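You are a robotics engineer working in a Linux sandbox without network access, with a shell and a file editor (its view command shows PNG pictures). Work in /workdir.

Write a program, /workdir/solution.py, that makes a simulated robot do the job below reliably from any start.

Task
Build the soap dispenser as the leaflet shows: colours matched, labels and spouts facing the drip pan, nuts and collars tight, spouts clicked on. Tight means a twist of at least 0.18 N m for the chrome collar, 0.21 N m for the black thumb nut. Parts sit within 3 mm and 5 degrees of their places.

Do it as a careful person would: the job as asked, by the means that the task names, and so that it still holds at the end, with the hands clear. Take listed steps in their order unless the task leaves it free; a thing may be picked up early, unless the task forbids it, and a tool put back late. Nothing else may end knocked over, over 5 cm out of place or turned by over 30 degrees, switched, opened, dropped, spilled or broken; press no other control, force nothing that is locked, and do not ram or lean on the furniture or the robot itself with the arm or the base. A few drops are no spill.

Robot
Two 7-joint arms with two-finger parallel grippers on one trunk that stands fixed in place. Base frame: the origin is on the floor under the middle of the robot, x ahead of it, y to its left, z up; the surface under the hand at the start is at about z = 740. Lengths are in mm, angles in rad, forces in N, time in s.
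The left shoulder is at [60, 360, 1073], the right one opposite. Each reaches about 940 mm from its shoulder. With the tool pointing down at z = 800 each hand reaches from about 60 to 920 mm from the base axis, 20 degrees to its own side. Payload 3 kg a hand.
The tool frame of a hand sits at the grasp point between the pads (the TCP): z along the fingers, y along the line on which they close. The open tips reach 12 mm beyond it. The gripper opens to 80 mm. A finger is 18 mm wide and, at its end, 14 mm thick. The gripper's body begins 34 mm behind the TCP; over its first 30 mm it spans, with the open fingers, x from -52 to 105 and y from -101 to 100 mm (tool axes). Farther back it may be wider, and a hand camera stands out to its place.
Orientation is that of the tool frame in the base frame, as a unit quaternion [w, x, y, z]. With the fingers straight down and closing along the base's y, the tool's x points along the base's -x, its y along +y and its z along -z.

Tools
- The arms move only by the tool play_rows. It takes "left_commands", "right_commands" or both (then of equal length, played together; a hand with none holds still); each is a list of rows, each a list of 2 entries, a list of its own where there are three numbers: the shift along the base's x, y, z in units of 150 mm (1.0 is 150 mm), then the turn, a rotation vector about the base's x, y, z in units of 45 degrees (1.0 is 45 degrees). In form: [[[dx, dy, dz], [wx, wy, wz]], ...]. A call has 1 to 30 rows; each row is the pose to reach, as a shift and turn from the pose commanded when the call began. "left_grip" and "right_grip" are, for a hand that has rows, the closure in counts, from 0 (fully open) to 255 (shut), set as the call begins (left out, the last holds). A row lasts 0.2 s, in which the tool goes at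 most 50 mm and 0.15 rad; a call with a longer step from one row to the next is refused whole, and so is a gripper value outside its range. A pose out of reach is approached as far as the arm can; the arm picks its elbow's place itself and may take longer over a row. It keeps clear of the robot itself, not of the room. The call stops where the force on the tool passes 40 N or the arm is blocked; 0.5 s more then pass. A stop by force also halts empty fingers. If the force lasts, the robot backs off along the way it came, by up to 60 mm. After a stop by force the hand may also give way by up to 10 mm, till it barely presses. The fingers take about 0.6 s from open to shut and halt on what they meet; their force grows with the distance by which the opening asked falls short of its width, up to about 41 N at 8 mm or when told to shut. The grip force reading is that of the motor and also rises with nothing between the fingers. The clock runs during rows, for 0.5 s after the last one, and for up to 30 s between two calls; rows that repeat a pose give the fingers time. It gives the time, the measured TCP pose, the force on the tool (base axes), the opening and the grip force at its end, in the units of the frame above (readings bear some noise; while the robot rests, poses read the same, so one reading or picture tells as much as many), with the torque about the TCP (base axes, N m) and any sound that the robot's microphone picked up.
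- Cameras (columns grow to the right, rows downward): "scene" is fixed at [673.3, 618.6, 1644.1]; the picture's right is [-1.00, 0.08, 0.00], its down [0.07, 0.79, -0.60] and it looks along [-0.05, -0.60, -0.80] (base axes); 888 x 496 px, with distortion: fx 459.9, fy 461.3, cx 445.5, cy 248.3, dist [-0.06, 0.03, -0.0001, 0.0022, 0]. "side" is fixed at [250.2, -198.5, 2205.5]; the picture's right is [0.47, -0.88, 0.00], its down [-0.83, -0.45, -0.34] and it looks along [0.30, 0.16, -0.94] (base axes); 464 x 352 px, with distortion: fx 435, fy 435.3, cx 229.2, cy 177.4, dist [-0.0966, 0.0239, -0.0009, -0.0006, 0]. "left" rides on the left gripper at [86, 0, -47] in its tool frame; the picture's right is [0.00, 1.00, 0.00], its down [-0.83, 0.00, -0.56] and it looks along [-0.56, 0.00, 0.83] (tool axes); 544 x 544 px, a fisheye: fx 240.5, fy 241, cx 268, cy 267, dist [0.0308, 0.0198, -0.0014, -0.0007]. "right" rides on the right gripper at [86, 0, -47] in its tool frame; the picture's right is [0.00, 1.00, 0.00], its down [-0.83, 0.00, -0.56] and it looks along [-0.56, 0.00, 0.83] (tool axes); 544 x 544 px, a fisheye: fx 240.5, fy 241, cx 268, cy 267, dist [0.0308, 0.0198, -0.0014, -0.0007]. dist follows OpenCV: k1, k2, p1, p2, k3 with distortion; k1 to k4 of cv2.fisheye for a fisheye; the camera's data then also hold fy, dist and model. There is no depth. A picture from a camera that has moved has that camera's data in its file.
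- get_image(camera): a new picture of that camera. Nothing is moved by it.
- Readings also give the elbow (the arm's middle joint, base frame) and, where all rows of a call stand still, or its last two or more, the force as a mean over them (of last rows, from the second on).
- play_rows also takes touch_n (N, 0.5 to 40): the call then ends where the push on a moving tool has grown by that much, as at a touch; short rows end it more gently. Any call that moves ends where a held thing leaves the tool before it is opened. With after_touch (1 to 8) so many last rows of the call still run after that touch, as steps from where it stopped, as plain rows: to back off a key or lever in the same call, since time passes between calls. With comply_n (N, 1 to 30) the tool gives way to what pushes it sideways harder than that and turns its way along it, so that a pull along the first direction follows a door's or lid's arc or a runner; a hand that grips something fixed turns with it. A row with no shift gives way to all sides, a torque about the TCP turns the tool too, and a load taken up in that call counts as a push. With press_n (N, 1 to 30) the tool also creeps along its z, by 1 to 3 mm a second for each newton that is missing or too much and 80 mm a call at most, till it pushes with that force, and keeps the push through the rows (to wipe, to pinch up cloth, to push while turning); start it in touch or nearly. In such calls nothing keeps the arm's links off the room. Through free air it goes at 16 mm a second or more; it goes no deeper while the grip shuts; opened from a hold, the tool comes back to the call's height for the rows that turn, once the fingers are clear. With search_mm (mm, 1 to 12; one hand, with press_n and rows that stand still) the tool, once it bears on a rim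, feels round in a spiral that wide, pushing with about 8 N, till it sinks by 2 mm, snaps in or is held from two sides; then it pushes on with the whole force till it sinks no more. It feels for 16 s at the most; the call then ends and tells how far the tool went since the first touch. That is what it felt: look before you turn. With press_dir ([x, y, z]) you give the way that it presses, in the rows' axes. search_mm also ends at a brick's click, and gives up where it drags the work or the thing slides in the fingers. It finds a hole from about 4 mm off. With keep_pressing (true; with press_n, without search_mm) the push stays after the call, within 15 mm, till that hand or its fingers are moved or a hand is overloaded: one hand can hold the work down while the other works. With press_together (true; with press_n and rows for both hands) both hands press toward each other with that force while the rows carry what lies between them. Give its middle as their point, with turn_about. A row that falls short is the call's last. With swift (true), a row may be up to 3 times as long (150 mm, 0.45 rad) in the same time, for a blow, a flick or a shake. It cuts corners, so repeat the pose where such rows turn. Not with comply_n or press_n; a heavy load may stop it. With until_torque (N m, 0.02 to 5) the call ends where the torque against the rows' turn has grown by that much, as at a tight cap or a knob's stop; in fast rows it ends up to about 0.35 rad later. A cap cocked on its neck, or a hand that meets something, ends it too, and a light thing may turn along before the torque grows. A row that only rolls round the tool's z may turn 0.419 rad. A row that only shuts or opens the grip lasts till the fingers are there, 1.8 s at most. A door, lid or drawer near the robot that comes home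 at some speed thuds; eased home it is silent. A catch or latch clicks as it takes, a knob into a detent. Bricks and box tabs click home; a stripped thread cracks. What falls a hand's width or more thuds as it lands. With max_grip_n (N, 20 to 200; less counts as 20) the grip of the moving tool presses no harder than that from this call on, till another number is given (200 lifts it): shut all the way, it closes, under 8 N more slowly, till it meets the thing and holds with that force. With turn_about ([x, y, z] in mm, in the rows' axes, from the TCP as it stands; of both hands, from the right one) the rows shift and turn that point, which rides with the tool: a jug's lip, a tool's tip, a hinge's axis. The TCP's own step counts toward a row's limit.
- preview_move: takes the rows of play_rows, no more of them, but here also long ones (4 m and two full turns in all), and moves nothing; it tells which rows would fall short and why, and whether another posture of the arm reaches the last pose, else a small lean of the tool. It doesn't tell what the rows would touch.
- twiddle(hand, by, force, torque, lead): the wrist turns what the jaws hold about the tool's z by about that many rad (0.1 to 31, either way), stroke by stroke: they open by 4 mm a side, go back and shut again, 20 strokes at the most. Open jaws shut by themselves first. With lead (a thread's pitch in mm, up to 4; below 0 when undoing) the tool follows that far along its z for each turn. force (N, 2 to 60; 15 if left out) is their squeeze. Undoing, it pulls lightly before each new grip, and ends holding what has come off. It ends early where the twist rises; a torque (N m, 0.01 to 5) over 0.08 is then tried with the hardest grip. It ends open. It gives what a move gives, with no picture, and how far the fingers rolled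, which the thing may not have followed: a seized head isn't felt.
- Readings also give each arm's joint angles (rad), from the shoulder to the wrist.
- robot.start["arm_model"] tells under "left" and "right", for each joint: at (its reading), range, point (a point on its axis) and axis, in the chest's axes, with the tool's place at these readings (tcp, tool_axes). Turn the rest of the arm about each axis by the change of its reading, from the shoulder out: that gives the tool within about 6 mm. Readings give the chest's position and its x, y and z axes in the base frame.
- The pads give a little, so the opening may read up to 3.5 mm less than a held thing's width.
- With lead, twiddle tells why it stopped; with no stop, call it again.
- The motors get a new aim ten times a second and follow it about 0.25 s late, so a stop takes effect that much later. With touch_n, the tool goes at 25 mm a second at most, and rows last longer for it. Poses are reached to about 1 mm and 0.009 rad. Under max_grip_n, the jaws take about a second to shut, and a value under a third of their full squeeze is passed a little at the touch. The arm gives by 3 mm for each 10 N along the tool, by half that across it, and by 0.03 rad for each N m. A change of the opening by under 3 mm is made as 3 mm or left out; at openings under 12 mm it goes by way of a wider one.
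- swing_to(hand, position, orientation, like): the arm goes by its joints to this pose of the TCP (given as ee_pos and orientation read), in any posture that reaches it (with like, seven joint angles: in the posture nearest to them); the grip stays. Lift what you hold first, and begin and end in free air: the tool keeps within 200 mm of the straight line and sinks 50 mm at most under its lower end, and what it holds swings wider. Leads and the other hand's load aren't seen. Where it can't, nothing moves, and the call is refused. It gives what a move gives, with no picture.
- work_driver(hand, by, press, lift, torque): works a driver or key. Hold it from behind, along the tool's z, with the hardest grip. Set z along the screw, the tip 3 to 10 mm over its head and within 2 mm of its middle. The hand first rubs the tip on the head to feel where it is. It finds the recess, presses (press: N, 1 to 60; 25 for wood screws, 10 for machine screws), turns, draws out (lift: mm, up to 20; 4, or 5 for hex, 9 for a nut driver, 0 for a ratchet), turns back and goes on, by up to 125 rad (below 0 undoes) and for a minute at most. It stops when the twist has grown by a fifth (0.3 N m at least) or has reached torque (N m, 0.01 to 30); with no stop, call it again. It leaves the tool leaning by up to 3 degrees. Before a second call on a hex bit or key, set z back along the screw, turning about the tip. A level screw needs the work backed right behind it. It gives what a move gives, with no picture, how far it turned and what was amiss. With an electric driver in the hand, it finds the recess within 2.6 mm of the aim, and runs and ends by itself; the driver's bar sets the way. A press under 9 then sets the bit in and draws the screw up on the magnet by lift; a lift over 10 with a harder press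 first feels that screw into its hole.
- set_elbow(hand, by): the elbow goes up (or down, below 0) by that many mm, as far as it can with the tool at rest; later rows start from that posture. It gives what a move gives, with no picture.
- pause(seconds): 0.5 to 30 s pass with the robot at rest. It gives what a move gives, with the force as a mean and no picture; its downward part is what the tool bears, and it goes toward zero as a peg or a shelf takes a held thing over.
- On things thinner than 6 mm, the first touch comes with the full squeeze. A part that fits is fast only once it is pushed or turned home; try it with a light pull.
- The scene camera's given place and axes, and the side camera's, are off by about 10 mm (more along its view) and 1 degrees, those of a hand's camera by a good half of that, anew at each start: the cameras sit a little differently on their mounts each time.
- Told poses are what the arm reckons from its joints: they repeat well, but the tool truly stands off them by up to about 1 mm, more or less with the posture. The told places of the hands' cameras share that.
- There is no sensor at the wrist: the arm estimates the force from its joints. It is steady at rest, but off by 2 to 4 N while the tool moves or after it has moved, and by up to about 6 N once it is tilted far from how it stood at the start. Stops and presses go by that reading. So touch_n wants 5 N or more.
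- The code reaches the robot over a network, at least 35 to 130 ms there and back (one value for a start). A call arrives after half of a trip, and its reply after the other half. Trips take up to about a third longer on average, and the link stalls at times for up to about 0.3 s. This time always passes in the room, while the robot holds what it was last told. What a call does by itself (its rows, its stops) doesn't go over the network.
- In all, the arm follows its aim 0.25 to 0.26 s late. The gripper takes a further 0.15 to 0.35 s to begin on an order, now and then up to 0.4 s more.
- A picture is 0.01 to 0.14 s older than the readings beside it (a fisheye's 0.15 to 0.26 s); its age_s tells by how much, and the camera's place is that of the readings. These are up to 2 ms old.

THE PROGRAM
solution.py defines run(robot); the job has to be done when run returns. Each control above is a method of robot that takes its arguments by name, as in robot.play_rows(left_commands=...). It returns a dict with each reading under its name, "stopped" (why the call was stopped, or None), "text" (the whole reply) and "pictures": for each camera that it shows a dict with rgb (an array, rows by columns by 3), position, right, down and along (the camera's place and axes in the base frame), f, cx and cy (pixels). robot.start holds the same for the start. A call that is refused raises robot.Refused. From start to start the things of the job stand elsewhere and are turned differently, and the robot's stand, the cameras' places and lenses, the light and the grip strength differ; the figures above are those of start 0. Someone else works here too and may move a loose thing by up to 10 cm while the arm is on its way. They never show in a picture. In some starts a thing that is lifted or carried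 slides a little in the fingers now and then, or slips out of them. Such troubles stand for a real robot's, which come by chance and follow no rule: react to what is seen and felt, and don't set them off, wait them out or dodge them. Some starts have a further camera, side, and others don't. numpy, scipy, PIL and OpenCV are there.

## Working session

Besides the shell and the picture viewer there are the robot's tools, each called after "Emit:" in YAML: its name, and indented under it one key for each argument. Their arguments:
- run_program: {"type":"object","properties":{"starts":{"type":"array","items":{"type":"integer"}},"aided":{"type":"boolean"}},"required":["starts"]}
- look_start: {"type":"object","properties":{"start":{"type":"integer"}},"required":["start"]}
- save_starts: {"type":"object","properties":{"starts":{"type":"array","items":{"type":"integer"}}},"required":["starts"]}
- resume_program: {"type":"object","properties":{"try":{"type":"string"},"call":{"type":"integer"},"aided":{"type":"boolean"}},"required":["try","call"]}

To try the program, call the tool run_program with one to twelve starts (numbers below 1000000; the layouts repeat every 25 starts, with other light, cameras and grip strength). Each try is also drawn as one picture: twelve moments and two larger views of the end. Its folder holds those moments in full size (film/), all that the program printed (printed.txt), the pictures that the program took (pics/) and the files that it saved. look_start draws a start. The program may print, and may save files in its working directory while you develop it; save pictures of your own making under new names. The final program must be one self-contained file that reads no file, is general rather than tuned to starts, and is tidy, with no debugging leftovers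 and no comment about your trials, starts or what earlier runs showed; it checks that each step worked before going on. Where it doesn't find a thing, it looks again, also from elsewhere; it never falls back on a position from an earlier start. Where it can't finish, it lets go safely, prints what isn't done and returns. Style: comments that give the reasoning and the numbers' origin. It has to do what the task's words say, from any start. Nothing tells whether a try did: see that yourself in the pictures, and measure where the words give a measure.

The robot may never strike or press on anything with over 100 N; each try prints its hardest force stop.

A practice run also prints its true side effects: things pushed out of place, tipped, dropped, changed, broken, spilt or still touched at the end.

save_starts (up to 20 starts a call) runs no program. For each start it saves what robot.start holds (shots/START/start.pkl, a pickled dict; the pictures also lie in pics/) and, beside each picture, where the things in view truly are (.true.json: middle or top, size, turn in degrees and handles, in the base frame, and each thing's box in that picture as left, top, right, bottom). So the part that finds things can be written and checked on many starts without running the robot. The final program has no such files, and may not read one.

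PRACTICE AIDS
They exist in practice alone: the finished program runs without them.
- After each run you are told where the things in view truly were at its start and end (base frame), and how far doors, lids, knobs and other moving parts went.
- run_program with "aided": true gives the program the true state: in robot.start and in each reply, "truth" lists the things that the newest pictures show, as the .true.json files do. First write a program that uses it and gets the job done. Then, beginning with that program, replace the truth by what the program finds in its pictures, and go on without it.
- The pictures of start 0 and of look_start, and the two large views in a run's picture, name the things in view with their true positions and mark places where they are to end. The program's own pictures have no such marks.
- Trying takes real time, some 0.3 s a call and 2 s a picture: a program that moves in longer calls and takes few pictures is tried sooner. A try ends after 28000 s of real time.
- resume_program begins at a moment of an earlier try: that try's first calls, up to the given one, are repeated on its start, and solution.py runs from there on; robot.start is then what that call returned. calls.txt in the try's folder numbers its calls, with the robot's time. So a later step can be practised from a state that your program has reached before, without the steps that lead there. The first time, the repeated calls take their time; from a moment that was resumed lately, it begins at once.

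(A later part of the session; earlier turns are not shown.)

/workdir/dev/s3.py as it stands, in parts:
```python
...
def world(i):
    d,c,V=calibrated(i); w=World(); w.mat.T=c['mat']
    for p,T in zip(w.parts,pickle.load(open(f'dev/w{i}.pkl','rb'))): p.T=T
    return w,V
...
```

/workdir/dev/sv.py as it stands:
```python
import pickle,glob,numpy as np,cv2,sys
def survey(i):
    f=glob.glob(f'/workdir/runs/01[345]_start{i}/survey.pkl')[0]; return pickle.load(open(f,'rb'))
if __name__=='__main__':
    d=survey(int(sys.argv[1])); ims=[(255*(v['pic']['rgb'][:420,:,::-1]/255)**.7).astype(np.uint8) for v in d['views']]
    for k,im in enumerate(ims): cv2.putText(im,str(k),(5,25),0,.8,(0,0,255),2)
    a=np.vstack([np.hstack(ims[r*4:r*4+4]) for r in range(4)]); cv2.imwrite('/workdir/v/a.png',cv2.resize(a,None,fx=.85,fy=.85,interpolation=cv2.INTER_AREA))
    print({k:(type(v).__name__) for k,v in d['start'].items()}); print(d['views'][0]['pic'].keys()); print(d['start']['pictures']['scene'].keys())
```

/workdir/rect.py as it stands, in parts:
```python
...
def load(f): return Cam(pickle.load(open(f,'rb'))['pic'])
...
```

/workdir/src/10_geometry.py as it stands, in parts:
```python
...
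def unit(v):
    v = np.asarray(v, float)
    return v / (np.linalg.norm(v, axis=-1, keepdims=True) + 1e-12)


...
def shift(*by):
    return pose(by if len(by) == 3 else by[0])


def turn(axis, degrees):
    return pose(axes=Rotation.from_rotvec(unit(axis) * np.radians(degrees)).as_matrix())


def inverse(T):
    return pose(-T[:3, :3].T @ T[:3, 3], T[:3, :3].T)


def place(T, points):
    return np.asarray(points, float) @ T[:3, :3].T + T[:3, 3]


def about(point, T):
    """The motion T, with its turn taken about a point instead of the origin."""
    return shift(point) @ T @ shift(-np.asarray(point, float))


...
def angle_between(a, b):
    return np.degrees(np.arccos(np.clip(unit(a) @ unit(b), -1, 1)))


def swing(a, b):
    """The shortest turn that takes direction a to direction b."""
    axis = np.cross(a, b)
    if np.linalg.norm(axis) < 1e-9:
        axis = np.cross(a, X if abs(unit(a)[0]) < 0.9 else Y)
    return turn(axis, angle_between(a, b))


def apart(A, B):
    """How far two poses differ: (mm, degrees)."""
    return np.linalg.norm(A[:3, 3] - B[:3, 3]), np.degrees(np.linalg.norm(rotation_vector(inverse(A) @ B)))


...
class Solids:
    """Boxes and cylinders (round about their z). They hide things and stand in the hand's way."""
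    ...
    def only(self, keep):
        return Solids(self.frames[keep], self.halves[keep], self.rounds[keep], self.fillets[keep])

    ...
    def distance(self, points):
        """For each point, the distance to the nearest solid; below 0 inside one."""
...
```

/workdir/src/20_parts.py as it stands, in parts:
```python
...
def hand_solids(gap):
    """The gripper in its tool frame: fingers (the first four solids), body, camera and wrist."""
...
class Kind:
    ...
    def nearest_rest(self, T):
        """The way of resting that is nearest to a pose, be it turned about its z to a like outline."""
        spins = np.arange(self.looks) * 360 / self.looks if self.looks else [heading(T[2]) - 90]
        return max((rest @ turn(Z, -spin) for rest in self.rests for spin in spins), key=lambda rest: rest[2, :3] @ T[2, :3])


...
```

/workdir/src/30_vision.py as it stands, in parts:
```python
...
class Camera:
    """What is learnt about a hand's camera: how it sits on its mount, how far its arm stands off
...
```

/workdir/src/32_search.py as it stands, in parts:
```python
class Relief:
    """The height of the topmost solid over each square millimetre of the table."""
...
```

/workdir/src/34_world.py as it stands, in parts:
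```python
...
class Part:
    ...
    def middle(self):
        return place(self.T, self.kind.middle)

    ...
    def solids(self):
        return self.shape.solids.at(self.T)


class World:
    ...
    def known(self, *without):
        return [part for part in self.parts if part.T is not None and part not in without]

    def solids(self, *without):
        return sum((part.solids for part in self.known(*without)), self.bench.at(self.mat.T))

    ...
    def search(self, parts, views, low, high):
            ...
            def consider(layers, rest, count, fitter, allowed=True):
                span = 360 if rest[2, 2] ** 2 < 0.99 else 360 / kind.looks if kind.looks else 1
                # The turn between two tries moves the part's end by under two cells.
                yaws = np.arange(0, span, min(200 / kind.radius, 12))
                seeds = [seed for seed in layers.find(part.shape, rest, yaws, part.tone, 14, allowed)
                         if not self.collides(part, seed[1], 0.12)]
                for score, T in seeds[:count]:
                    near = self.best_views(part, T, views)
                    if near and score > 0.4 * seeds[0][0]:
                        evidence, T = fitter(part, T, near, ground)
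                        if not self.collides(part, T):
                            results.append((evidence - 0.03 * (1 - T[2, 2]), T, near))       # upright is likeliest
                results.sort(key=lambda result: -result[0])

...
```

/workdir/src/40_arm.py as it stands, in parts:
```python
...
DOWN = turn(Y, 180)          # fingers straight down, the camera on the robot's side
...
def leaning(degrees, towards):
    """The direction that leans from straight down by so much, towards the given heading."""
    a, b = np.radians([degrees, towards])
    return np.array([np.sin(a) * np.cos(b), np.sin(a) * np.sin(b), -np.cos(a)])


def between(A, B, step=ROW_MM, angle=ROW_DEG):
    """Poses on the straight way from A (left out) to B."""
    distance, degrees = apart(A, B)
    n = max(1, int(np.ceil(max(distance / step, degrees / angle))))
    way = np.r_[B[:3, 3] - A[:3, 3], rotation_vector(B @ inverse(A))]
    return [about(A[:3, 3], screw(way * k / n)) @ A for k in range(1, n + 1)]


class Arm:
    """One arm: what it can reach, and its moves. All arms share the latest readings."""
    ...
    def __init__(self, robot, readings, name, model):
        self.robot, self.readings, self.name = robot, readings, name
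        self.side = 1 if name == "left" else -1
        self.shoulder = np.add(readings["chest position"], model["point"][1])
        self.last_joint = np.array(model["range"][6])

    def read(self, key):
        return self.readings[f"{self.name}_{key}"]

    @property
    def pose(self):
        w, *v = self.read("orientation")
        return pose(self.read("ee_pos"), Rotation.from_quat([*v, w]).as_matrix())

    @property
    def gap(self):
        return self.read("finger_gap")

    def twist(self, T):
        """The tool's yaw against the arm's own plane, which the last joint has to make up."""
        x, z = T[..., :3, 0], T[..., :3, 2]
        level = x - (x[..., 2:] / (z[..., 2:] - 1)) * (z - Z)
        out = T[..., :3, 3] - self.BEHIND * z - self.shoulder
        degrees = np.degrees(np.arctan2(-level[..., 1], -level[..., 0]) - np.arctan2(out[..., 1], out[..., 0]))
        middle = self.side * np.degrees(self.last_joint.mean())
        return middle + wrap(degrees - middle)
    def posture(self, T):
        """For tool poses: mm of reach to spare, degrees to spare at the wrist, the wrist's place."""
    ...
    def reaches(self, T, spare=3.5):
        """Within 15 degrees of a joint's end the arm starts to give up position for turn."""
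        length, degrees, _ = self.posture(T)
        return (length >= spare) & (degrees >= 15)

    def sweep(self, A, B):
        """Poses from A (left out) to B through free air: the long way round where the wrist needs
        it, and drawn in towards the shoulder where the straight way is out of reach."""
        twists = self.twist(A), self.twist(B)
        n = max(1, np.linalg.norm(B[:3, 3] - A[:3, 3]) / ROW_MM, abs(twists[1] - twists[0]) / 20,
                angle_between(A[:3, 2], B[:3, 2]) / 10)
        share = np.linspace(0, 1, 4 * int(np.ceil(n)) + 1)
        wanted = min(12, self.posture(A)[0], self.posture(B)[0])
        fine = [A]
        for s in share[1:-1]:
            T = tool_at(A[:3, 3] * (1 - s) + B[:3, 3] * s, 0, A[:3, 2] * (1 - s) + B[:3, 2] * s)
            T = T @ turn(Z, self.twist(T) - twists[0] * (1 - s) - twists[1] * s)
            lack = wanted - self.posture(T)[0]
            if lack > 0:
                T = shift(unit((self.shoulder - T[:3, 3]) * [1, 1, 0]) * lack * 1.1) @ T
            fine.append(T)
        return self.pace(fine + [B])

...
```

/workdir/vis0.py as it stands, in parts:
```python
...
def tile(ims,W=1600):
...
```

View /workdir/v/a.png

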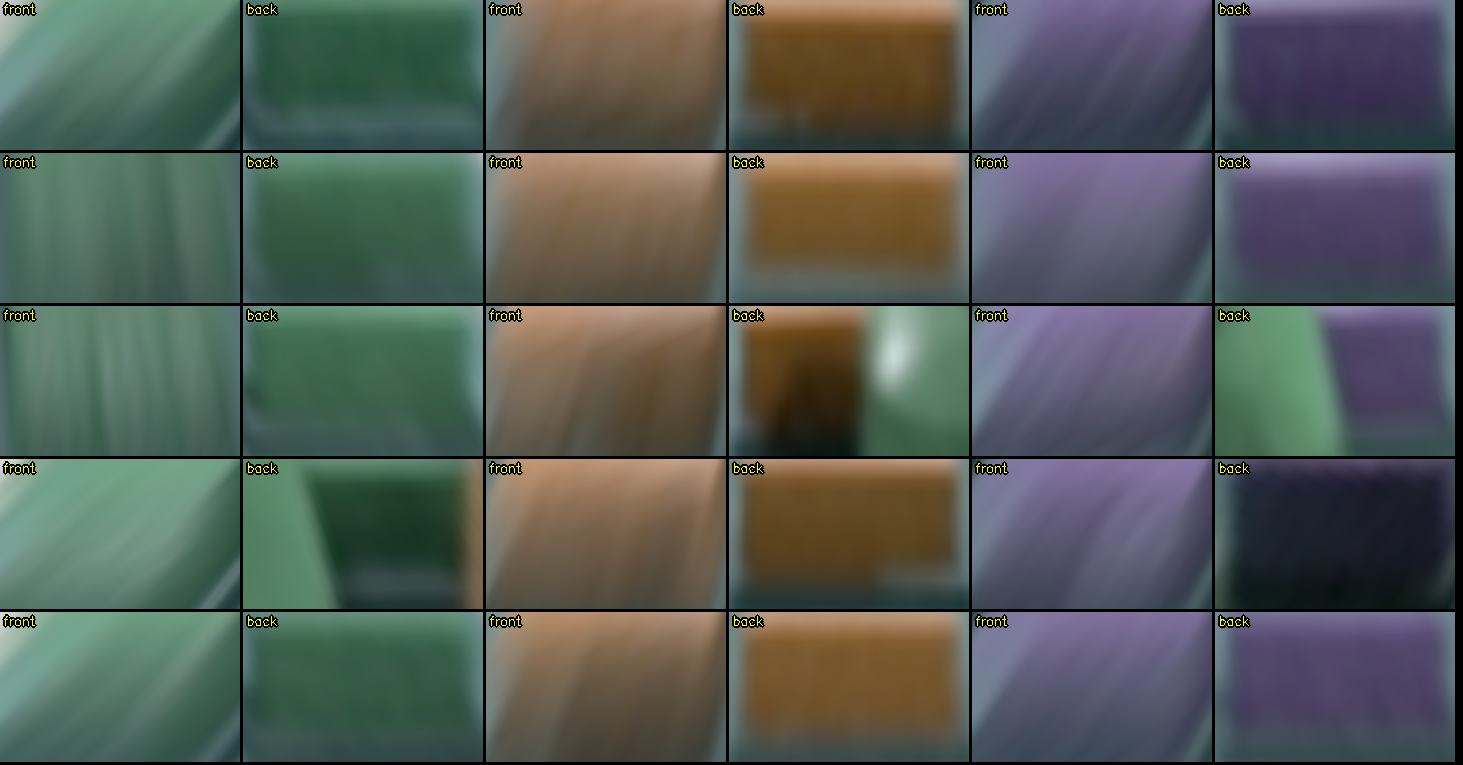

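```bash
cd /workdir; cat > src/50_plan.py <<'E'


# --------------------------------------------------------------------------------------------
# Planning: which hand takes a part how, and where it is set down on the way if need be.
# --------------------------------------------------------------------------------------------

HOVER = 65.0                 # over a grasp by this much, the hand's camera has the part in its middle


def raised(T, by):
    return shift(0, 0, by) @ T


def grip(point, below, width, headings, most, spare=(16, 10), cost=0.0, rest=0, fine=90):
    """A family of grips on a part that rests in the given way.

    The pads meet at the point (in the part's frame) and reach no more than `below` under it. They
    close along y turned by a heading, and the tool leans about that line by up to `most`. The
    jaws open by `spare` more than the width. Only leans up to `fine` may fit the part into place.
    """
    return types.SimpleNamespace(**locals())


ALONG_X, ALONG_Y = (90, 270), (0, 180)
GRIPS = {
    # The pan's wall is pinched: beside the tile slots there is no room for a finger outside it.
    "pan": [grip((x, y, 9.5), 4.5, 2.5, ALONG_X, 35, (14,), abs(y) / 25) for x in (-22,) for y in (0, -35, 35)],
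    # The finger tips stay over the rim of the pan that the grid goes into.
    "grid": [grip((0, 0, 16), 4, 4, ALONG_X, 42, (12,))],
    # The tips stay over the wall of the pocket behind the tile's slot.
    "tile": [grip((0, 0, 25), 4, 3.5, ALONG_X, 42, (12,)),
             grip((0, 0, 23), 1.5, 44, ALONG_Y, 49, (12,), 3, 1)],
    "flask": [grip((0, 0, 102), 9, 24, range(0, 360, 15), 42, (20, 12), 0.5),
              grip((0, 0, 75), 9, 48, range(0, 360, 90), 56)],
    # Where it lies at the start, only fingers through two of its holes can lean far enough to reach it.
    "bar": [grip((0, y, 3), 2.7, 42, ALONG_X, 21, (14, 10), abs(y) / 18) for y in (0, -36, 36)]
           + [grip((0, -36, 2.5), below, 46, ALONG_Y, 28, (12,), 3, fine=-1) for below in (2.1, 5.5)],
    "nut": [grip((0, 0, 9), 6, 27, (0,), 42, fine=21), grip((0, 0, 9), 7, 27, ALONG_X, 42, rest=1, fine=-1),
            grip((0, 0, 9), 4.5, 27, (0,), 42, rest=2, fine=-1)],
    "pump": [grip((0, 0, 20), 7.5, 8, (0,), 42, (16,)), grip((0, 0, 24), 7, 8, ALONG_X, 49, (16,), 2, 1)],
    "collar": [grip((0, 0, 11), 6, 34, (0,), 42, fine=21)],
    # One that lies on its side is taken from the tip of its arm to its back, to turn it about that arm.
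    "spout": [grip((0, 0, 14), 7, 23.5, (0, 20, 40, 140, 160, 180, 200, 220, 320, 340), 42, fine=28)]
             + [grip((-22.9, 0, 15), 6.3, 69.3, ALONG_X, 49, (10.7,), rest=rest, fine=-1) for rest in (1, 2, 3)]}


class Grasps:
    """All ways to hold a kind of part: tool poses in the part's frame, and what goes with each."""

    def __init__(self, kind):
        rows, skin = [], kind.shape.solids.skin(1.5 if kind.radius < 45 else 3)
        for g in GRIPS[kind.name]:
            rest = kind.rests[g.rest]
            for towards, lean, spare in itertools.product(g.headings, range(-g.most, g.most + 1, 7), g.spare):
                R = turn(Y, lean) @ DOWN
                side = 1 if lean >= 0 else -1
                # From the finger's lowest corner the point lies up and, unless the finger stands
                # on that corner, inward.
                to_point = place(R, (-9 * side, 0, 12.25)) + g.below * Z - 9 * side * np.cos(np.radians(2 * lean)) * X
                T = inverse(rest) @ shift(place(rest, g.point)) @ turn(Z, towards) @ shift(-to_point) @ R
                near = skin[np.linalg.norm(skin - T[:3, 3], axis=1) < 120]
                shut, wide = hand_solids(g.width + 4).at(T), hand_solids(g.width + spare).at(T)
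                if shut.distance(near).min() > 0.2 and wide.only(slice(4, None)).distance(near).min() > 2.5:
                    rows.append((T, g.width, g.width + spare, g.cost + 1.0 * (spare != g.spare[0]), abs(lean) <= g.fine))
        self.T, self.width, self.opening, self.cost, self.fine = map(np.array, zip(*rows))
        n = kind.fold or 24
        self.spins = np.array([turn(Z, 360 * k / n) for k in range(n)])


class Planner:
    STAGE = 6.0              # a setting down costs as much as leaning the tool by 60 degrees more

    def __init__(self, world, arms):
        self.world, self.arms, self.grasps = world, arms, {}
        hand = hand_solids(0)
        parts = [hand.only([k]).skin(spacing) for k, spacing in enumerate((4.6, 7, 4.6, 7, 11.5, 11.5, 23, 11.5))]
        self.points = np.concatenate(parts)
        self.fingers = sum(len(p) for p in parts[:4])
        # As the jaws open, a finger's inner face marks where it was and its outer face where it gets to.
        y = self.points[:, 1]
        self.side = np.concatenate([np.full(len(p), s) for p, s in zip(parts, (1, 1, -1, -1, 0, 0, 0, 0))])
        self.outer = np.clip(np.abs(y) / 14.5, 0, 1)
        self.ball = np.array([leaning(a, b) for a in range(0, 91, 18) for b in range(0, 360, 360 // (1 + a // 5))])

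    def hand_points(self, arm, tools, width, opening):
        """Points on the hand, the wrist and the forearm's end for each tool pose; the fingers' come first."""
        local = np.repeat(self.points[None], len(tools), 0)
        width, opening = np.reshape(width, (-1, 1)), np.reshape(opening, (-1, 1))
        local[..., 1] += self.side * (width + self.outer * (opening - width)) / 2
        wrist = arm.posture(tools)[2][:, None]
        forearm = wrist + 120 * unit(arm.shoulder - wrist)
        return np.concatenate([local @ tools[:, :3, :3].transpose(0, 2, 1) + tools[:, None, :3, 3],
                               wrist + 72 * self.ball, forearm + 62 * self.ball], 1)

    def cost(self, arm, tools, width, opening, rise, relief):
        """How awkward it is to bring the hand straight down to each tool pose; infinite if it can't be done."""
        cost = np.full(len(tools), np.inf)
        k = np.flatnonzero(arm.reaches(tools) & arm.reaches(raised(tools, rise)) & (tools[:, 2, 2] < -0.45))
        for k in np.array_split(k, len(k) // 200 + 1):
            points = self.hand_points(arm, tools[k], *(np.broadcast_to(w, len(tools))[k] for w in (width, opening)))
            fingers, body = points[:, :self.fingers], points[:, self.fingers:]
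            clear = [(p[..., 2] - relief.at(p, margin)).min(1, initial=1e3) > over
                     for p, margin, over in ((fingers, 2, 0.1), (body, 6, 4), (fingers, 6, 0.1), (body, 12, 8))]
            length, degrees, _ = arm.posture(tools[k])
            awkward = (np.degrees(np.arccos(np.clip(-tools[k, 2, 2], -1, 1))) / 10 + 1.5 * ~clear[2] + 1.0 * ~clear[3]
                       + np.maximum(1 - length / 15, 0) + np.maximum(1.5 - degrees / 20, 0) + np.abs(arm.twist(tools[k])) / 300)
            cost[k] = np.where(clear[0] & clear[1], awkward, np.inf)
        return cost

    def ways(self, grasps, poses, rise, relief, wanted=True, letting_go=False):
        """For a part at any of the poses (pose, grasp, 4, 4): the least cost by arm and grasp, and
        the pose that has it."""
        poses = np.broadcast_to(poses, (len(poses), len(grasps.T), 4, 4))
        opening = np.minimum(grasps.opening, grasps.width + 12) if letting_go else grasps.opening
        cost = np.full((len(self.arms), *poses.shape[:2]), np.inf)
        for a, arm in enumerate(self.arms):
            g = np.flatnonzero(np.broadcast_to(wanted, (len(self.arms), len(grasps.T)))[a])
            if len(g):
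                tools = (poses[:, g] @ grasps.T[g]).reshape(-1, 4, 4)
                widths = (np.tile(w[g], len(poses)) for w in (grasps.width, opening))
                cost[a][:, g] = self.cost(arm, tools, *widths, rise, relief).reshape(len(poses), -1)
        return cost.min(1) + grasps.cost, poses[cost.argmin(1), np.arange(len(grasps.T))]

    @staticmethod
    def rise(part, T, relief):
        """How far a part has to come up from this pose to be free of what is round it."""
        skin = place(T, part.kind.skin)
        return max((relief.at(skin, 4) - skin[:, 2]).max(), 5)

    def spots(self, part, rest, relief, count):
        """Free places on the mat for a part that rests so, where both hands get at it best."""
        mat = self.world.mat.T
        room = Relief(Solids(), cv2.distanceTransform((np.abs(relief.z - mat[2, 3]) < 0.5).astype(np.uint8), cv2.DIST_L2, 3))
        centres = place(mat, np.stack(np.meshgrid(np.arange(-145, 60, 8.0), np.arange(-370, 371, 16.0), [0.0]), -1).reshape(-1, 3))
        rest = shift(-place(rest, part.kind.middle) * [1, 1, 0]) @ rest
        outline = place(rest, part.kind.skin[::len(part.kind.skin) // 120 + 1])
        span = 360 if rest[2, 2] ** 2 < 0.99 else 360 / part.kind.fold if part.kind.fold else 1
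        found = []
        for yaw in np.arange(0, span, 30):
            free = room.at(centres[:, None] + place(turn(Z, yaw), outline)).min(1)
            farther_arm = np.max([np.linalg.norm((centres - arm.shoulder)[:, :2], axis=1) for arm in self.arms], axis=0)
            merit = np.where(free > 5, 3 * np.minimum(free, 30) - np.maximum(farther_arm, 740), -np.inf)
            for _ in range(count):
                k = merit.argmax()
                if merit[k] > -np.inf:
                    found.append((shift(centres[k]) @ mat @ shift(-mat[:3, 3]) @ turn(Z, yaw) @ rest, max(1 - free[k] / 20, 0)))
                merit[np.linalg.norm(centres - centres[k], axis=1) < 70] = -np.inf
        return found

    @staticmethod
    def tipped(kind, grasps, T, degrees):
        """The part at a pose, tipped about each grasp's closing line and standing on its edge."""
        R = np.zeros((len(grasps.T), 4, 4)) + np.eye(4)
        R[:, :3, :3] = Rotation.from_rotvec(grasps.T[:, :3, 1] * np.radians(degrees)).as_matrix()
        poses = T @ shift(kind.middle) @ R @ shift(-kind.middle)
        skin = kind.skin[::len(kind.skin) // 300 + 1]
        poses[:, 2, 3] = place(T, skin)[:, 2].min() - (poses[:, 2, :3] @ skin.T).min(1)
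        return poses

    def plan(self, part, goal, by_way_of_mat=False, shun=()):
        """The next move that brings a part towards its goal, or None. Tool poses to shun have failed."""
        kind, relief = part.kind, self.world.relief(part)
        if kind.name not in self.grasps:
            self.grasps[kind.name] = Grasps(kind)
        grasps = self.grasps[kind.name]
        spun = lambda T: (T @ grasps.spins)[:, None]
        take, held_at = self.ways(grasps, spun(part.T), max(self.rise(part, part.T, relief) + 20, HOVER), relief)
        for T in shun:
            take += 4 * (np.abs((held_at @ grasps.T - T)[..., :3, :3]).max((-1, -2)) < 0.3)
        onward, to = self.ways(grasps, spun(goal), self.rise(part, goal, relief) + 20, relief, grasps.fine, True)
        final, total = np.ones(take.shape, bool), take + onward + (np.inf if by_way_of_mat else 0)
        # Otherwise by way of the mat: first upright, then resting in any way. A part that is let
        # go of on its edge, tipped by up to 24 degrees, falls onto its foot.
        stages = []
        for rests in (kind.rests[0 if kind.stands else 1:1], kind.rests[1:]):
            if total.min() < self.STAGE + 2 or np.isfinite(total.min()) and stages:
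                break
            for rest in rests:
                tips = (0, -12, 12, -24, 24) if (part.T[2, :3] @ rest[2, :3]) < 0.75 else (0,)
                wanted = np.isfinite(take) | np.isfinite(onward) | (rest[2, 2] < 0.9) | (len(tips) > 1)
                for T, crowded in self.spots(part, rest, relief, 4 if len(grasps.spins) > 2 else 2):
                    again = self.ways(grasps, spun(T), HOVER, relief, wanted)[0] + self.STAGE + crowded
                    stages.append((again, T, tips))
            for _ in range(1 + (part.T[2, 2] < 0.75)):
                values = [(again + onward).min() for again, _, _ in stages]
                for k in np.argsort(values)[:24]:
                    if np.isfinite(values[k]):
                        _, T, tips = stages[k]
                        for tip in tips:
                            poses = np.array([self.tipped(kind, grasps, S, tip) for S in T @ grasps.spins])
                            cost, at = self.ways(grasps, poses, HOVER, relief, np.isfinite(take) | (part.T[2, 2] < -0.5), True)
                            cost += values[k] + abs(tip) / 8
                            better = (cost < onward) | (by_way_of_mat & final & np.isfinite(cost))
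                            onward[better], to[better], final[better] = cost[better], at[better], False
            total = np.where(final & by_way_of_mat, np.inf, take + onward)
        a, g = np.unravel_index(total.argmin(), total.shape)
        if np.isfinite(total[a, g]):
            return types.SimpleNamespace(arm=self.arms[a], start=held_at[a, g], grasp=grasps.T[g], to=to[a, g], final=final[a, g],
                                         width=grasps.width[g], opening=grasps.opening[g], cost=total[a, g])
        return None

    def route(self, arm, B, load=None, lowest=0.0):
        """Rows to a tool pose: straight up, across at the lowest height that clears everything by
        15 mm, and straight down. The load is points in the tool's frame."""
        A, relief = arm.pose, self.world.relief()
        tops = [raised(T, max(lowest - T[2, 3], 0)) for T in (A, B)]
        for _ in range(6):
            tops = [arm.drawn_in(T) for T in tops]
            across = arm.sweep(*tops)
            fine = np.array([tops[0]] + [T for a, b in zip([tops[0]] + across, across) for T in between(a, b, 14, 4)])
            points = self.hand_points(arm, fine, arm.gap, 80)
            if load is not None:
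                points = np.concatenate([points, load @ fine[:, :3, :3].transpose(0, 2, 1) + fine[:, None, :3, 3]], 1)
            lack = (relief.at(points, 12) + 15 - points[..., 2]).max(1)
            if lack.max() < 1:
                break
            level = (fine[:, 2, 3] + lack)[lack > 0].max()
            tops = [raised(T, max(level - T[2, 3], 0)) for T in tops]
        # A row is repeated at each corner, or the arm would cut it.
        up = between(A, tops[0]) + tops[:1] if apart(A, tops[0])[0] > 2 else []
        down = tops[1:] + between(tops[1], B, 35) if apart(B, tops[1])[0] > 0.01 else []
        return up + across + down
E
python - <<'E'
p='/workdir/src/40_arm.py'; s=open(p).read()
s=s.replace('''    def sweep(self, A, B):''','''    def drawn_in(self, T, spare=3.5):
        """The pose, moved towards the shoulder as far as it takes to bring it within reach."""
        for _ in range(3):
            T = shift(unit((self.shoulder - T[:3, 3]) * [1, 1, 0]) * max(spare - self.posture(T)[0], 0)) @ T
        return T

    def sweep(self, A, B):''')
s=s.replace('''            T = T @ turn(Z, self.twist(T) - twists[0] * (1 - s) - twists[1] * s)
            lack = wanted - self.posture(T)[0]
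            if lack > 0:
                T = shift(unit((self.shoulder - T[:3, 3]) * [1, 1, 0]) * lack * 1.1) @ T
            fine.append(T)
''','''            fine.append(self.drawn_in(T @ turn(Z, self.twist(T) - twists[0] * (1 - s) - twists[1] * s), wanted))
''')
s=s.replace('''        self.last_joint = np.array(model["range"][6])
''','''        self.last_joint = np.array(model["range"][6])
        self.camera = Camera()
        self.part = self.hold = None       # what it holds, and that part's pose in the tool's frame
''')
s=s.replace('''    @property
    def pose(self):
        w, *v = self.read("orientation")
        return pose(self.read("ee_pos"), Rotation.from_quat([*v, w]).as_matrix())
''','''    @property
    def told(self):
        w, *v = self.read("orientation")
        return pose(self.read("ee_pos"), Rotation.from_quat([*v, w]).as_matrix())

    @property
    def pose(self):
        return self.camera.drift @ self.told
''')
open(p,'w').write(s)
E
sed -i 's/\[1-4\]\*/[1-5]*/' dev/env.py
cat > dev/p1.py <<'E'
exec(open('/workdir/dev/env.py').read())
start=pickle.load(open('shots/0/start.pkl','rb'))
def setup(i):
    c=pickle.load(open('/workdir/dev/cal.pkl','rb'))[i]; w=World(); w.mat.T=c['mat']
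    for p,T in zip(w.parts,pickle.load(open(f'dev/w{i}.pkl','rb'))): p.T=T
    arms=[Arm(None,start,h,start['arm_model'][h]) for h in('left','right')]
    return w,Planner(w,arms)
def desc(T): return '%.0f'%angle_between(T[:3,2],-Z)
def sim(i,verbose=False):
    w,P=setup(i); B=w.base; P.grasps=G; rng=np.random.default_rng(i); t0=time.time(); out=[]; n=0
    for f in w.flasks: f.T=f.T@turn(Z,90*rng.integers(4))
    def do(p,goal,mat=False):
        nonlocal n
        s=''
        for k in range(5):
            t=time.time(); m=P.plan(p,goal,mat); t=time.time()-t
            if m is None: s+='NONE'; break
            s+='%s%s>%s%s%s '%(m.arm.name[0],desc(m.start@m.grasp),desc(m.to@m.grasp),'' if m.final else '@%d,%d'%(m.to[0,3],m.to[1,3]-B.T[1,3]),'(%.0fs)'%t if t>3 else ''); n+=1
            p.T=m.to
            if not m.final:
                rest=p.kind.nearest_rest(m.to); R=m.to@inverse(rest); p.T=about(p.middle,swing(R[:3,2],Z))@p.T; p.T=raised(p.T,748-place(p.T,p.kind.skin)[:,2].min())
            if m.final or mat: break
        if verbose or 'NONE' in s or k>1 or 's)' in s or p is w.bar and mat: out.append((p.tone or '')[:1]+p.kind.name[:3]+':'+s)
    do(w.pan,B.T@shift(-70,0,0)); do(w.grid,w.pan.T@shift(0,0,4))
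    for p in w.tiles: do(p,B.T@shift(-35,p.y,0))
    do(w.bar,B.T@shift(0,0,90.5),True)
    for p in w.flasks: do(p,B.T@shift(0,p.y,0))
    do(w.bar,B.T@shift(0,0,90.5))
    for p,y in zip(w.nuts,(130,-130)): do(p,B.T@shift(0,y,102.4)); p.T=B.T@shift(0,y,95.5)
    for p,f in zip(w.pumps,w.flasks): do(p,f.T@shift(0,0,111))
    for p,f in zip(w.collars,w.flasks): do(p,f.T@shift(0,0,104.5)); p.T=f.T@shift(0,0,99)
    for p,f in zip(w.spouts,w.flasks): do(p,f.T@shift(0,0,131))
    print(i,'y0 %.0f'%B.T[1,3],n,'moves %.0fs'%(time.time()-t0),'| '.join(out),flush=True)
t0=time.time(); G={}
for k in GRIPS: G[k]=Grasps(KINDS[k])
if __name__=='__main__':
    print({k:len(g.T) for k,g in G.items()},time.time()-t0)
    for a in sys.argv[1:]: sim(int(a.strip('v')),'v' in a)
E
sleep 200; cat v/all.txt; python dev/p1.py 0v 7v
```

```text
0 29s gspo 0.65/0.41/0.24 r1 t90 | bnut 0.48/0.24/0.47 | bnut 0.47/0.33/0.36 | col 0.74/0.00/0.46 d88
1 29s bnut 0.62/0.36/0.33 | col 0.72/0.00/0.51 t17 d215
2 30s col 0.62/0.00/0.61 t29 d169
3 29s bnut 0.56/0.29/0.32 t6 | col 0.67/0.00/0.45 d124
4 31s pfla 0.63/0.00/0.16 t10 | bnut 0.58/0.37/0.33 | col 0.62/0.00/0.62 r1 t72 d224
5 23s bnut 0.54/0.39/0.31 | col 0.66/0.00/0.46
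6 34s gspo 0.38/0.21/0.18 | pspo 0.49/0.28/0.20 | col 0.71/0.00/0.44
7 32s ofla 0.72/0.00/0.06 r1 t90 | gspo 0.47/0.31/0.00 | bnut 0.43/0.27/0.27 | col 0.70/0.00/0.46 d58
8 27s bnut 0.61/0.36/0.27 | col 0.71/0.00/0.47 t21 d77
9 27s gspo 0.66/0.43/0.24 r1 t90 | bnut 0.59/0.36/0.32 t3 | col 0.81/0.00/0.47
10 33s gspo 0.35/0.02/0.17 t20 | bnut 0.49/0.34/0.24 | col 0.67/0.00/0.47 t18
11 29s pan 0.80/0.00/0.72 t16 | pspo 0.63/0.44/0.00 t4 | bnut 0.56/0.32/0.29 t4 | col 0.68/0.00/0.50 t26
12 35s pfla 0.62/0.00/0.08 t12 | pan 0.84/0.00/0.47 d9 | gri 0.50/0.00/0.21 t14 | gspo 0.48/0.31/0.21 | pspo 0.47/0.28/0.09 r1 t90 | bnut 0.43/0.22/0.36 | col 0.67/0.00/0.45
13 32s pfla 0.64/0.00/0.09 t13 | bnut 0.60/0.35/0.35 | col 0.67/0.00/0.43 t29
14 27s bnut 0.50/0.28/0.37 | col 0.69/0.00/0.47
15 30s bnut 0.52/0.33/0.25 t45
16 40s pfla 0.69/0.00/0.19 t16 | gspo 0.42/0.20/-0.00 t23 | bnut 0.57/0.32/0.32 | col 0.71/0.00/0.48 d172
17 31s t0.44 | pfla 0.70/0.00/0.27 t12 | pan 0.85/0.00/0.43 t2 | gri 0.48/0.00/0.15 | gspo 0.48/0.26/0.18 | col 0.80/0.00/0.46
18 31s bnut 0.47/0.30/0.28 | col 0.69/0.00/0.48 t26
19 31s pspo 0.69/0.43/0.00 r1 t90 | bnut 0.50/0.23/0.41 t4 | col 0.77/0.00/0.46
20 29s bnut 0.57/0.00/0.55 t3 | bnut 0.55/0.00/0.35 | col 0.77/0.00/0.47
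21 27s pfla 0.62/0.00/0.06 t12 | bnut 0.57/0.30/0.29 | col 0.70/0.00/0.47 t19
22 28s gspo 0.58/0.43/0.00 t24 | bnut 0.56/0.35/0.52 r1 t90 | bnut 0.52/0.29/0.29 | col 0.77/0.00/0.41 d103
23 31s t0.44 | t0.43 | gri 0.52/0.00/0.24 d8 | gspo 0.69/0.46/0.00 t1 | bnut 0.38/0.00/0.36 | col 0.64/0.00/0.57
24 28s bnut 0.53/0.33/0.32 | col 0.66/0.00/0.47 t20 d197
{'pan': 60, 'grid': 24, 'tile': 56, 'flask': 704, 'bar': 120, 'nut': 104, 'pump': 39, 'collar': 26, 'spout': 286} 3.295715808868408
0 y0 -60 23 moves 4s pan:l0>0 | gri:r0>0 | gtil:l7>7 | otil:r0>0 | ptil:r7>7 | bar:r21>21@635,-114 | gfla:l0>0 | ofla:l0>0@634,125 r0>0 | pfla:l28>28 | bar:r0>0 | bnut:l0>0 | bnut:l14>14@634,45 r0>0 | pum:r7>7 | pum:r7>7 | pum:r7>7 | col:l7>7 | col:l14>14 | col:l0>0@635,-114 r0>0 | gspo:NONE| ospo:r0>0 | pspo:r0>0 
7 y0 -10 20 moves 8s pan:l0>0 | gri:r0>0 | gtil:l0>0 | otil:l0>0 | ptil:l14>14 | bar:r28>28@682,189 | gfla:l0>0 | ofla:NONE| pfla:l14>14@634,-2 r0>0 | bar:l7>7 | bnut:l0>0 | bnut:l0>0@634,-2 r0>0 | pum:r14>14 | pum:r42>42@693,189 l0>31 | pum:r7>7 | col:NONE| col:NONE| col:l14>14 | gspo:l0>0 | ospo:NONE| pspo:r21>21 
```

```bash
cd /workdir; cat > dev/p2.py <<'E'
exec(open('/workdir/dev/p1.py').read().split("if __name__")[0])
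for i,pn in((0,'green spout'),(9,'green spout'),(12,'purple spout'),(19,'purple spout'),(7,'orange flask'),(22,'nut')):
    w,P=setup(i); p=[p for p in w.parts if p.name==pn and p.T[2,2]<.5][0]; g=G[p.kind.name]; rel=w.relief(p)
    take,at=P.ways(g,(p.T@g.spins)[:,None],65,rel)
    print(i,pn,p.middle,'axis',p.T[:3,2],'x',p.T[:3,0],'low',place(p.T,p.kind.skin)[:,2].min())
    for a in range(2):
        k=np.flatnonzero(np.isfinite(take[a])); print('   ',a,sorted({(int(angle_between((at[a,j]@g.T[j])[:3,2],-Z)),int(angle_between(g.T[j][:3,2],-Z))) for j in k}))
g=G['flask']; print(sorted({(int(angle_between(T[:3,2],-Z)),int(T[2,3])) for T,wd in zip(g.T,g.width) if wd>40}))
g=G['spout']; print(sorted({(int(angle_between(T[:3,2],-Z)),int(T[2,3])) for T,wd in zip(g.T,g.width) if wd>40}))
E
python dev/p2.py
```

```text
0 green spout [ 575.97 -377.26  748.67] axis [-0.97  0.26  0.  ] x [-0.25 -0.96  0.14] low 740.0753669974007
    0 []
    1 []
9 green spout [ 678.59 -419.64  748.47] axis [ 0.18 -0.98  0.  ] x [0.97 0.18 0.14] low 739.8888296050435
    0 []
    1 [(0, 89), (0, 90), (6, 82), (6, 83), (7, 96), (7, 97), (13, 75), (13, 76), (14, 103), (14, 104), (20, 68), (20, 69), (21, 110), (21, 111), (27, 61), (27, 62), (28, 117), (34, 55), (35, 124), (41, 48), (42, 131), (48, 41)]
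12 purple spout [ 572.57 -420.08  748.66] axis [-1.  0.  0.] x [0.   0.99 0.14] low 740.0632187996068
    0 []
    1 [(0, 89), (0, 90), (6, 82), (6, 83), (7, 96), (7, 97), (13, 75), (13, 76), (14, 103), (14, 104), (20, 68), (20, 69), (21, 110), (21, 111), (28, 117), (35, 124), (42, 131)]
19 purple spout [ 660.63 -576.56  748.55] axis [ 0.17 -0.99  0.  ] x [0.98 0.16 0.14] low 739.9595787194847
    0 []
    1 [(0, 89), (0, 90), (6, 82), (6, 83), (7, 96), (7, 97), (13, 75), (13, 76), (14, 103), (14, 104), (20, 68), (20, 69), (21, 110), (21, 111), (27, 61), (27, 62), (28, 117), (34, 55), (35, 124), (41, 48), (48, 41)]
7 orange flask [731.49 439.69 763.94] axis [ 0.43  0.9  -0.  ] x [-0.9   0.43  0.  ] low 739.9230914555542
    0 []
    1 []
22 nut [568.58 271.72 753.51] axis [-1.   -0.05  0.  ] x [ 0.05 -1.    0.  ] low 740.0132547799712
    0 [(0, 89), (0, 90), (6, 82), (6, 83), (7, 96), (7, 97), (13, 75), (13, 76), (14, 103), (14, 104), (20, 68), (20, 69), (21, 110)]
    1 [(6, 82), (6, 83), (13, 75), (13, 76), (20, 68), (20, 69), (27, 61), (27, 62), (34, 54), (34, 55), (41, 47), (41, 48), (47, 41), (47, 42), (54, 34), (54, 35), (61, 28)]
[(28, 81), (34, 81), (35, 81), (41, 81), (42, 81), (48, 80), (49, 80), (55, 80), (56, 80)]
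[(40, 17), (41, 17), (47, 17), (48, 17), (54, 17), (55, 17), (61, 17), (62, 17), (68, 17), (69, 17), (75, 17), (76, 17), (82, 16), (83, 16), (89, 15), (90, 14), (96, 13), (97, 13), (103, 12), (104, 12), (110, 12), (111, 12), (117, 12), (118, 12), (124, 12), (130, 6), (131, 6), (131, 12), (137, 6), (138, 6), (138, 12), (144, 6), (145, 6), (151, 6), (152, 6), (158, 6), (159, 6), (165, 7), (172, 8), (179, 9)]
```

```bash
cd /workdir; python - <<'E'
p='src/50_plan.py'; s=open(p).read()
s=s.replace('''              grip((0, 0, 75), 9, 48, range(0, 360, 90), 56)],''','''              grip((0, 0, 79), 8, 48, range(0, 360, 90), 49),
              grip((0, 0, 64), 9, 48, range(0, 360, 90), 91, cost=1)],''')
s=s.replace('''             + [grip((-22.9, 0, 15), 6.3, 69.3, ALONG_X, 49, (10.7,), rest=rest, fine=-1) for rest in (1, 2, 3)]}''','''             + [grip((-22.9, 0, 15), 6.3, 69.3, ALONG_X, 49, (10.7,), rest=rest, fine=-1) for rest in (1, 2, 3)]
             + [grip((0, 0, 11.5), below, 23, ALONG_Y, 21, cost=cost, rest=rest, fine=-1)
                for rest in (1, 2, 3) for below, cost in ((8, 0), (2, 1))]}''')
s=s.replace('''        for rests in (kind.rests[0 if kind.stands else 1:1], kind.rests[1:]):
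''','''        for rests in (kind.rests[:kind.stands], kind.rests[1:] if part.T[2, 2] < 0.75 else []):
''')
open(p,'w').write(s)
p='src/34_world.py'; s=open(p).read()
s=s.replace('''                            results.append((evidence - 0.03 * (1 - T[2, 2]), T, near))       # upright is likeliest
''','''                            # It is likeliest upright, and not on top of something else.
                            perched = place(T, kind.skin)[:, 2].min() > TABLE + MAT + 3
                            results.append((evidence - 0.03 * (1 - T[2, 2]) - 0.12 * perched, T, near))
''')
open(p,'w').write(s)
E
python dev/p2.py | head -15 | cut -c1-300; export OMP_NUM_THREADS=1; (python dev/p1.py 0v $(seq 1 6) 7v $(seq 8 12) > v/o1.txt 2>&1 & python dev/p1.py $(seq 13 24) > v/o2.txt 2>&1; wait); cat v/o1.txt v/o2.txt
```

```text
0 green spout [ 575.97 -377.26  748.67] axis [-0.97  0.26  0.  ] x [-0.25 -0.96  0.14] low 740.0753669974007
    0 []
    1 [(0, 89), (6, 89), (7, 89), (13, 89), (14, 89), (20, 89), (21, 89)]
9 green spout [ 678.59 -419.64  748.47] axis [ 0.18 -0.98  0.  ] x [0.97 0.18 0.14] low 739.8888296050435
    0 []
    1 [(0, 89), (0, 90), (6, 82), (6, 83), (6, 89), (7, 89), (7, 96), (7, 97), (13, 75), (13, 76), (13, 89), (14, 89), (14, 103), (14, 104), (20, 68), (20, 69), (20, 89), (21, 89), (21, 110), (21, 111), (27, 61), (27, 62), (28, 117), (34, 55), (35, 124), (41, 48), (42, 131), (48, 41)]
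12 purple spout [ 572.57 -420.08  748.66] axis [-1.  0.  0.] x [0.   0.99 0.14] low 740.0632187996068
    0 []
    1 [(0, 89), (0, 90), (6, 82), (6, 83), (6, 89), (7, 89), (7, 96), (7, 97), (13, 75), (13, 76), (13, 89), (14, 89), (14, 103), (14, 104), (20, 68), (20, 69), (20, 89), (21, 89), (21, 110), (21, 111), (28, 117), (35, 124), (42, 131)]
19 purple spout [ 660.63 -576.56  748.55] axis [ 0.17 -0.99  0.  ] x [0.98 0.16 0.14] low 739.9595787194847
    0 []
    1 [(0, 89), (0, 90), (6, 82), (6, 83), (6, 89), (7, 89), (7, 96), (7, 97), (13, 75), (13, 76), (13, 89), (14, 89), (14, 103), (14, 104), (20, 68), (20, 69), (20, 89), (21, 89), (21, 110), (21, 111), (27, 61), (27, 62), (28, 117), (34, 55), (35, 124), (41, 48), (48, 41)]
7 orange flask [731.49 439.69 763.94] axis [ 0.43  0.9  -0.  ] x [-0.9   0.43  0.  ] low 739.9230914555542
    0 []
    1 []
{'pan': 60, 'grid': 24, 'tile': 56, 'flask': 840, 'bar': 120, 'nut': 104, 'pump': 39, 'collar': 26, 'spout': 454} 3.9156734943389893
0 y0 -60 23 moves 4s pan:l0>0 | gri:r0>0 | gtil:l7>7 | otil:r0>0 | ptil:r7>7 | bar:r21>21@635,-114 | gfla:l0>0 | ofla:l0>0@634,125 r0>0 | pfla:l28>28 | bar:r0>0 | bnut:l0>0 | bnut:l14>14@634,45 r0>0 | pum:r7>7 | pum:r7>7 | pum:r7>7 | col:l7>7 | col:l14>14 | col:l0>0@635,-114 r0>0 | gspo:NONE| ospo:r0>0 | pspo:r0>0 
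1 y0 -61 21 moves 3s bar:r21>21@634,-96 | gspo:NONE
2 y0 -60 23 moves 3s bar:r21>21@674,-209 
3 y0 -60 23 moves 3s bar:r21>21@682,189 
4 y0 -60 22 moves 3s bar:r21>21@619,-65 | col:NONE| ospo:NONE
5 y0 -60 22 moves 3s otil:NONE| bar:r21>21@627,-113 
6 y0 -60 24 moves 4s gtil:NONE| bar:r21>21@683,189 
7 y0 -10 18 moves 4s pan:l0>0 | gri:r0>0 | gtil:l0>0 | otil:l0>0 | ptil:l14>14 | bar:r28>28@682,189 | gfla:l0>0 | ofla:NONE| pfla:l14>14@634,-2 r0>0 | bar:l7>7 | bnut:l0>0 | bnut:l0>0@634,-2 r0>0 | pum:r14>14 | pum:NONE| pum:r7>7 | col:NONE| col:NONE| col:l14>14 | gspo:l0>0 | ospo:NONE| pspo:r21>21 
8 y0 -60 24 moves 4s bar:r21>21@683,190 | ospo:NONE
9 y0 -10 23 moves 3s otil:NONE| bar:r28>28@635,-129 
10 y0 -9 18 moves 3s ptil:NONE| bar:r28>28@635,-83 | bnut:NONE| gspo:NONE| ospo:NONE
11 y0 -59 19 moves 2s bar:r21>21@634,-115 | gspo:NONE| ospo:NONE
12 y0 -110 15 moves 4s pan:NONE| gri:NONE| bar:NONE| pfla:NONE| bar:NONE| pum:NONE| col:NONE| pspo:NONE
{'pan': 60, 'grid': 24, 'tile': 56, 'flask': 840, 'bar': 120, 'nut': 104, 'pump': 39, 'collar': 26, 'spout': 454} 3.926023483276367
13 y0 -10 18 moves 3s bar:r28>28@634,-2 | pfla:NONE| pum:NONE| col:NONE| pspo:NONE
14 y0 -60 22 moves 3s gtil:NONE| bar:r21>21@635,-113 | ospo:NONE
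15 y0 -110 20 moves 3s gtil:NONE| otil:NONE| ptil:NONE| bar:r14>14@674,-177 
16 y0 -61 21 moves 3s gtil:NONE| bar:r21>21@683,189 | ospo:NONE
17 y0 -60 17 moves 3s gtil:NONE| ptil:NONE| bar:r21>21@674,-210 | pfla:NONE| pum:NONE| col:NONE| pspo:NONE
18 y0 -110 22 moves 3s bar:r14>14@674,-208 | pspo:NONE
/workdir/src/40_arm.py:64: RuntimeWarning: divide by zero encountered in divide
  level = x - (x[..., 2:] / (z[..., 2:] - 1)) * (z - Z)
/workdir/src/40_arm.py:64: RuntimeWarning: invalid value encountered in multiply
  level = x - (x[..., 2:] / (z[..., 2:] - 1)) * (z - Z)
19 y0 -160 20 moves 3s gtil:NONE| otil:NONE| ptil:NONE| bar:r14>14@635,-65 
20 y0 39 22 moves 2s bar:l28>28@635,-129 
21 y0 -60 23 moves 3s bar:r21>21@635,-114 | ospo:NONE
22 y0 40 23 moves 4s bar:l28>28@634,-129 
23 y0 -60 26 moves 4s bar:r21>21@635,-113 
24 y0 -10 19 moves 2s gtil:NONE| ptil:NONE| bar:r28>28@635,-82 | ospo:NONE
```

```bash
cd /workdir; python - <<'E'
p='dev/p1.py'; s=open(p).read()
s=s.replace("if m is None: s+='NONE'; break","if m is None: s+='NONE'+why(w,P,p,goal); break")
s=s.replace("def sim(","""def why(w,P,p,goal):
    g=G[p.kind.name]; rel=w.relief(p); o=''
    for nm,T,want in(('take',p.T,np.ones(len(g.T),bool)),('put',goal,g.fine)):
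        c,_=P.ways(g,(T@g.spins)[:,None],85,rel,want,nm=='put')
        if np.isfinite(c).any(): o+=' %s ok'%nm; continue
        tools=((T@g.spins)[:,None]@g.T[want]).reshape(-1,4,4); wd=np.tile(g.width[want],len(g.spins)); op=np.tile(g.opening[want],len(g.spins)); best=None
        for arm in P.arms:
            k=np.flatnonzero(arm.reaches(tools)&(tools[:,2,2]<-.45))
            if not len(k): continue
            pts=P.hand_points(arm,tools[k],wd[k],op[k]); d=np.concatenate([pts[:,:P.fingers,2]-rel.at(pts[:,:P.fingers],2)-.1,pts[:,P.fingers:,2]-rel.at(pts[:,P.fingers:],6)-4],1); j=d.min(1).argmax(); q=pts[j,d[j].argmin()]
            near=min(w.known(p),key=lambda x:x.solids.distance(q[None])[0]); dn=near.solids.distance(q[None])[0]
            r=(d[j].min(),arm.name[0],desc(tools[k[j]]),'fing' if d[j].argmin()<P.fingers else 'body' if d[j].argmin()<len(P.points) else 'wrist',near.name if dn<12 else 'bench',q.round())
            if best is None or r[0]>best[0]: best=r
        o+=' %s at %s t%.0f %s'%(nm,p.middle.round(),angle_between(p.T[:3,2],Z),'unreachable' if best is None else '%.1f %s %s %s %s %s'%best)
    return o+'\\n'
def sim(""")
s=s.replace("            if m.final or mat: break\n","            if m.final or mat: break\n        if 'NONE' in s and not mat: p.T=goal\n").replace(" or p is w.bar and mat","").replace("print(i,'y0","if out: print(i,'y0")
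open(p,'w').write(s)
p='src/40_arm.py'; s=open(p).read()
s=s.replace("(z[..., 2:] - 1))","(z[..., 2:] - 1.000001))")
open(p,'w').write(s)
E
cat > dev/pall.sh <<'E'
export OMP_NUM_THREADS=1; cd /workdir; (python dev/p1.py $(seq 0 12) > v/o1.txt 2>&1 & python dev/p1.py $(seq 13 24) > v/o2.txt 2>&1; wait); cat v/o1.txt v/o2.txt | grep -v '^{' | grep .
E
bash dev/pall.sh
```

```text
0 y0 -60 23 moves 4s gspo:NONE take ok put ok
1 y0 -61 21 moves 3s gspo:NONE take at [ 755. -390.  759.] t0 -41.4 r 7 body bench [ 832. -421.  805.] put ok
4 y0 -60 22 moves 3s col:NONE take at [668. -38. 763.] t72 -68.8 r 30 body orange flask [762. -56. 811.] put ok
| ospo:NONE take at [ 786. -271.  760.] t0 -52.3 r 21 body bench [ 835. -348.  794.] put ok
5 y0 -60 22 moves 3s otil:NONE take ok put ok
6 y0 -60 24 moves 3s gtil:NONE take ok put ok
7 y0 -10 21 moves 4s ofla:NONE take at [731. 440. 764.] t90 -20.5 l 1 body bench [832. 412. 801.] put ok
| ospo:NONE take at [ 776. -218.  760.] t0 -25.7 r 7 body bench [ 837. -229.  820.] put ok
8 y0 -60 24 moves 4s ospo:NONE take at [ 822. -271.  760.] t0 -87.0 r 7 fing bench [ 839. -319.  755.] put ok
9 y0 -10 23 moves 3s otil:NONE take ok put ok
10 y0 -9 20 moves 3s ptil:NONE take ok put ok
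| gspo:NONE take at [ 863. -425.  750.] t20 -40.4 r 8 body bench [ 864. -382.  806.] put ok
| ospo:NONE take at [ 790. -217.  760.] t0 -40.6 r 21 body bench [ 852. -209.  805.] put ok
11 y0 -59 19 moves 2s gspo:NONE take at [ 869. -513.  751.] t0 -48.9 r 28 body bench [ 841. -422.  797.] put ok
| ospo:NONE take at [ 814. -265.  760.] t0 -83.6 r 21 fing bench [ 837. -307.  758.] put ok
12 y0 -110 22 moves 4s pan:NONE take at [ 603. -146.  747.] t0 -3.1 l 7 fing bench [ 606. -102.  745.] put ok
| gri:NONE take at [ 856. -511.  756.] t14 -48.8 r 37 body pump [ 854. -458.  828.] put ok
| pfla:NONE take at [944. 181. 800.] t12 -4.5 l 58 body bench [874. 247. 747.] put ok
13 y0 -10 21 moves 2s pfla:NONE take at [940. 313. 800.] t13 -7.9 l 43 body bench [956. 424. 829.] put ok
14 y0 -60 22 moves 3s gtil:NONE take ok put ok
| ospo:NONE take at [ 802. -289.  760.] t0 -44.7 r 0 body bench [ 834. -268.  801.] put ok
15 y0 -110 20 moves 3s gtil:NONE take ok put ok
| otil:NONE take ok put ok
| ptil:NONE take ok put ok
16 y0 -61 21 moves 3s gtil:NONE take ok put ok
| ospo:NONE take at [ 788. -270.  760.] t0 -41.1 r 7 body bench [ 838. -263.  805.] put ok
17 y0 -60 19 moves 2s gtil:NONE take ok put ok
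| ptil:NONE take ok put ok
| pfla:NONE take ok put ok
18 y0 -110 22 moves 3s pspo:NONE take at [ 817. -341.  760.] t0 -83.1 r 41 body base [ 771. -245.  791.] put ok
19 y0 -160 20 moves 3s gtil:NONE take ok put ok
| otil:NONE take ok put ok
| ptil:NONE take ok put ok
21 y0 -60 23 moves 3s ospo:NONE take at [ 857. -242.  760.] t0 -82.1 r 21 fing bench [ 839. -260.  760.] put ok
24 y0 -10 19 moves 2s gtil:NONE take at [628. 336. 762.] t0 -18.2 l 42 body green flask [708. 344. 824.] put ok
| ptil:NONE take ok put ok
| ospo:NONE take at [ 789. -218.  760.] t0 -49.2 r 14 body bench [ 843. -213.  797.] put ok
```

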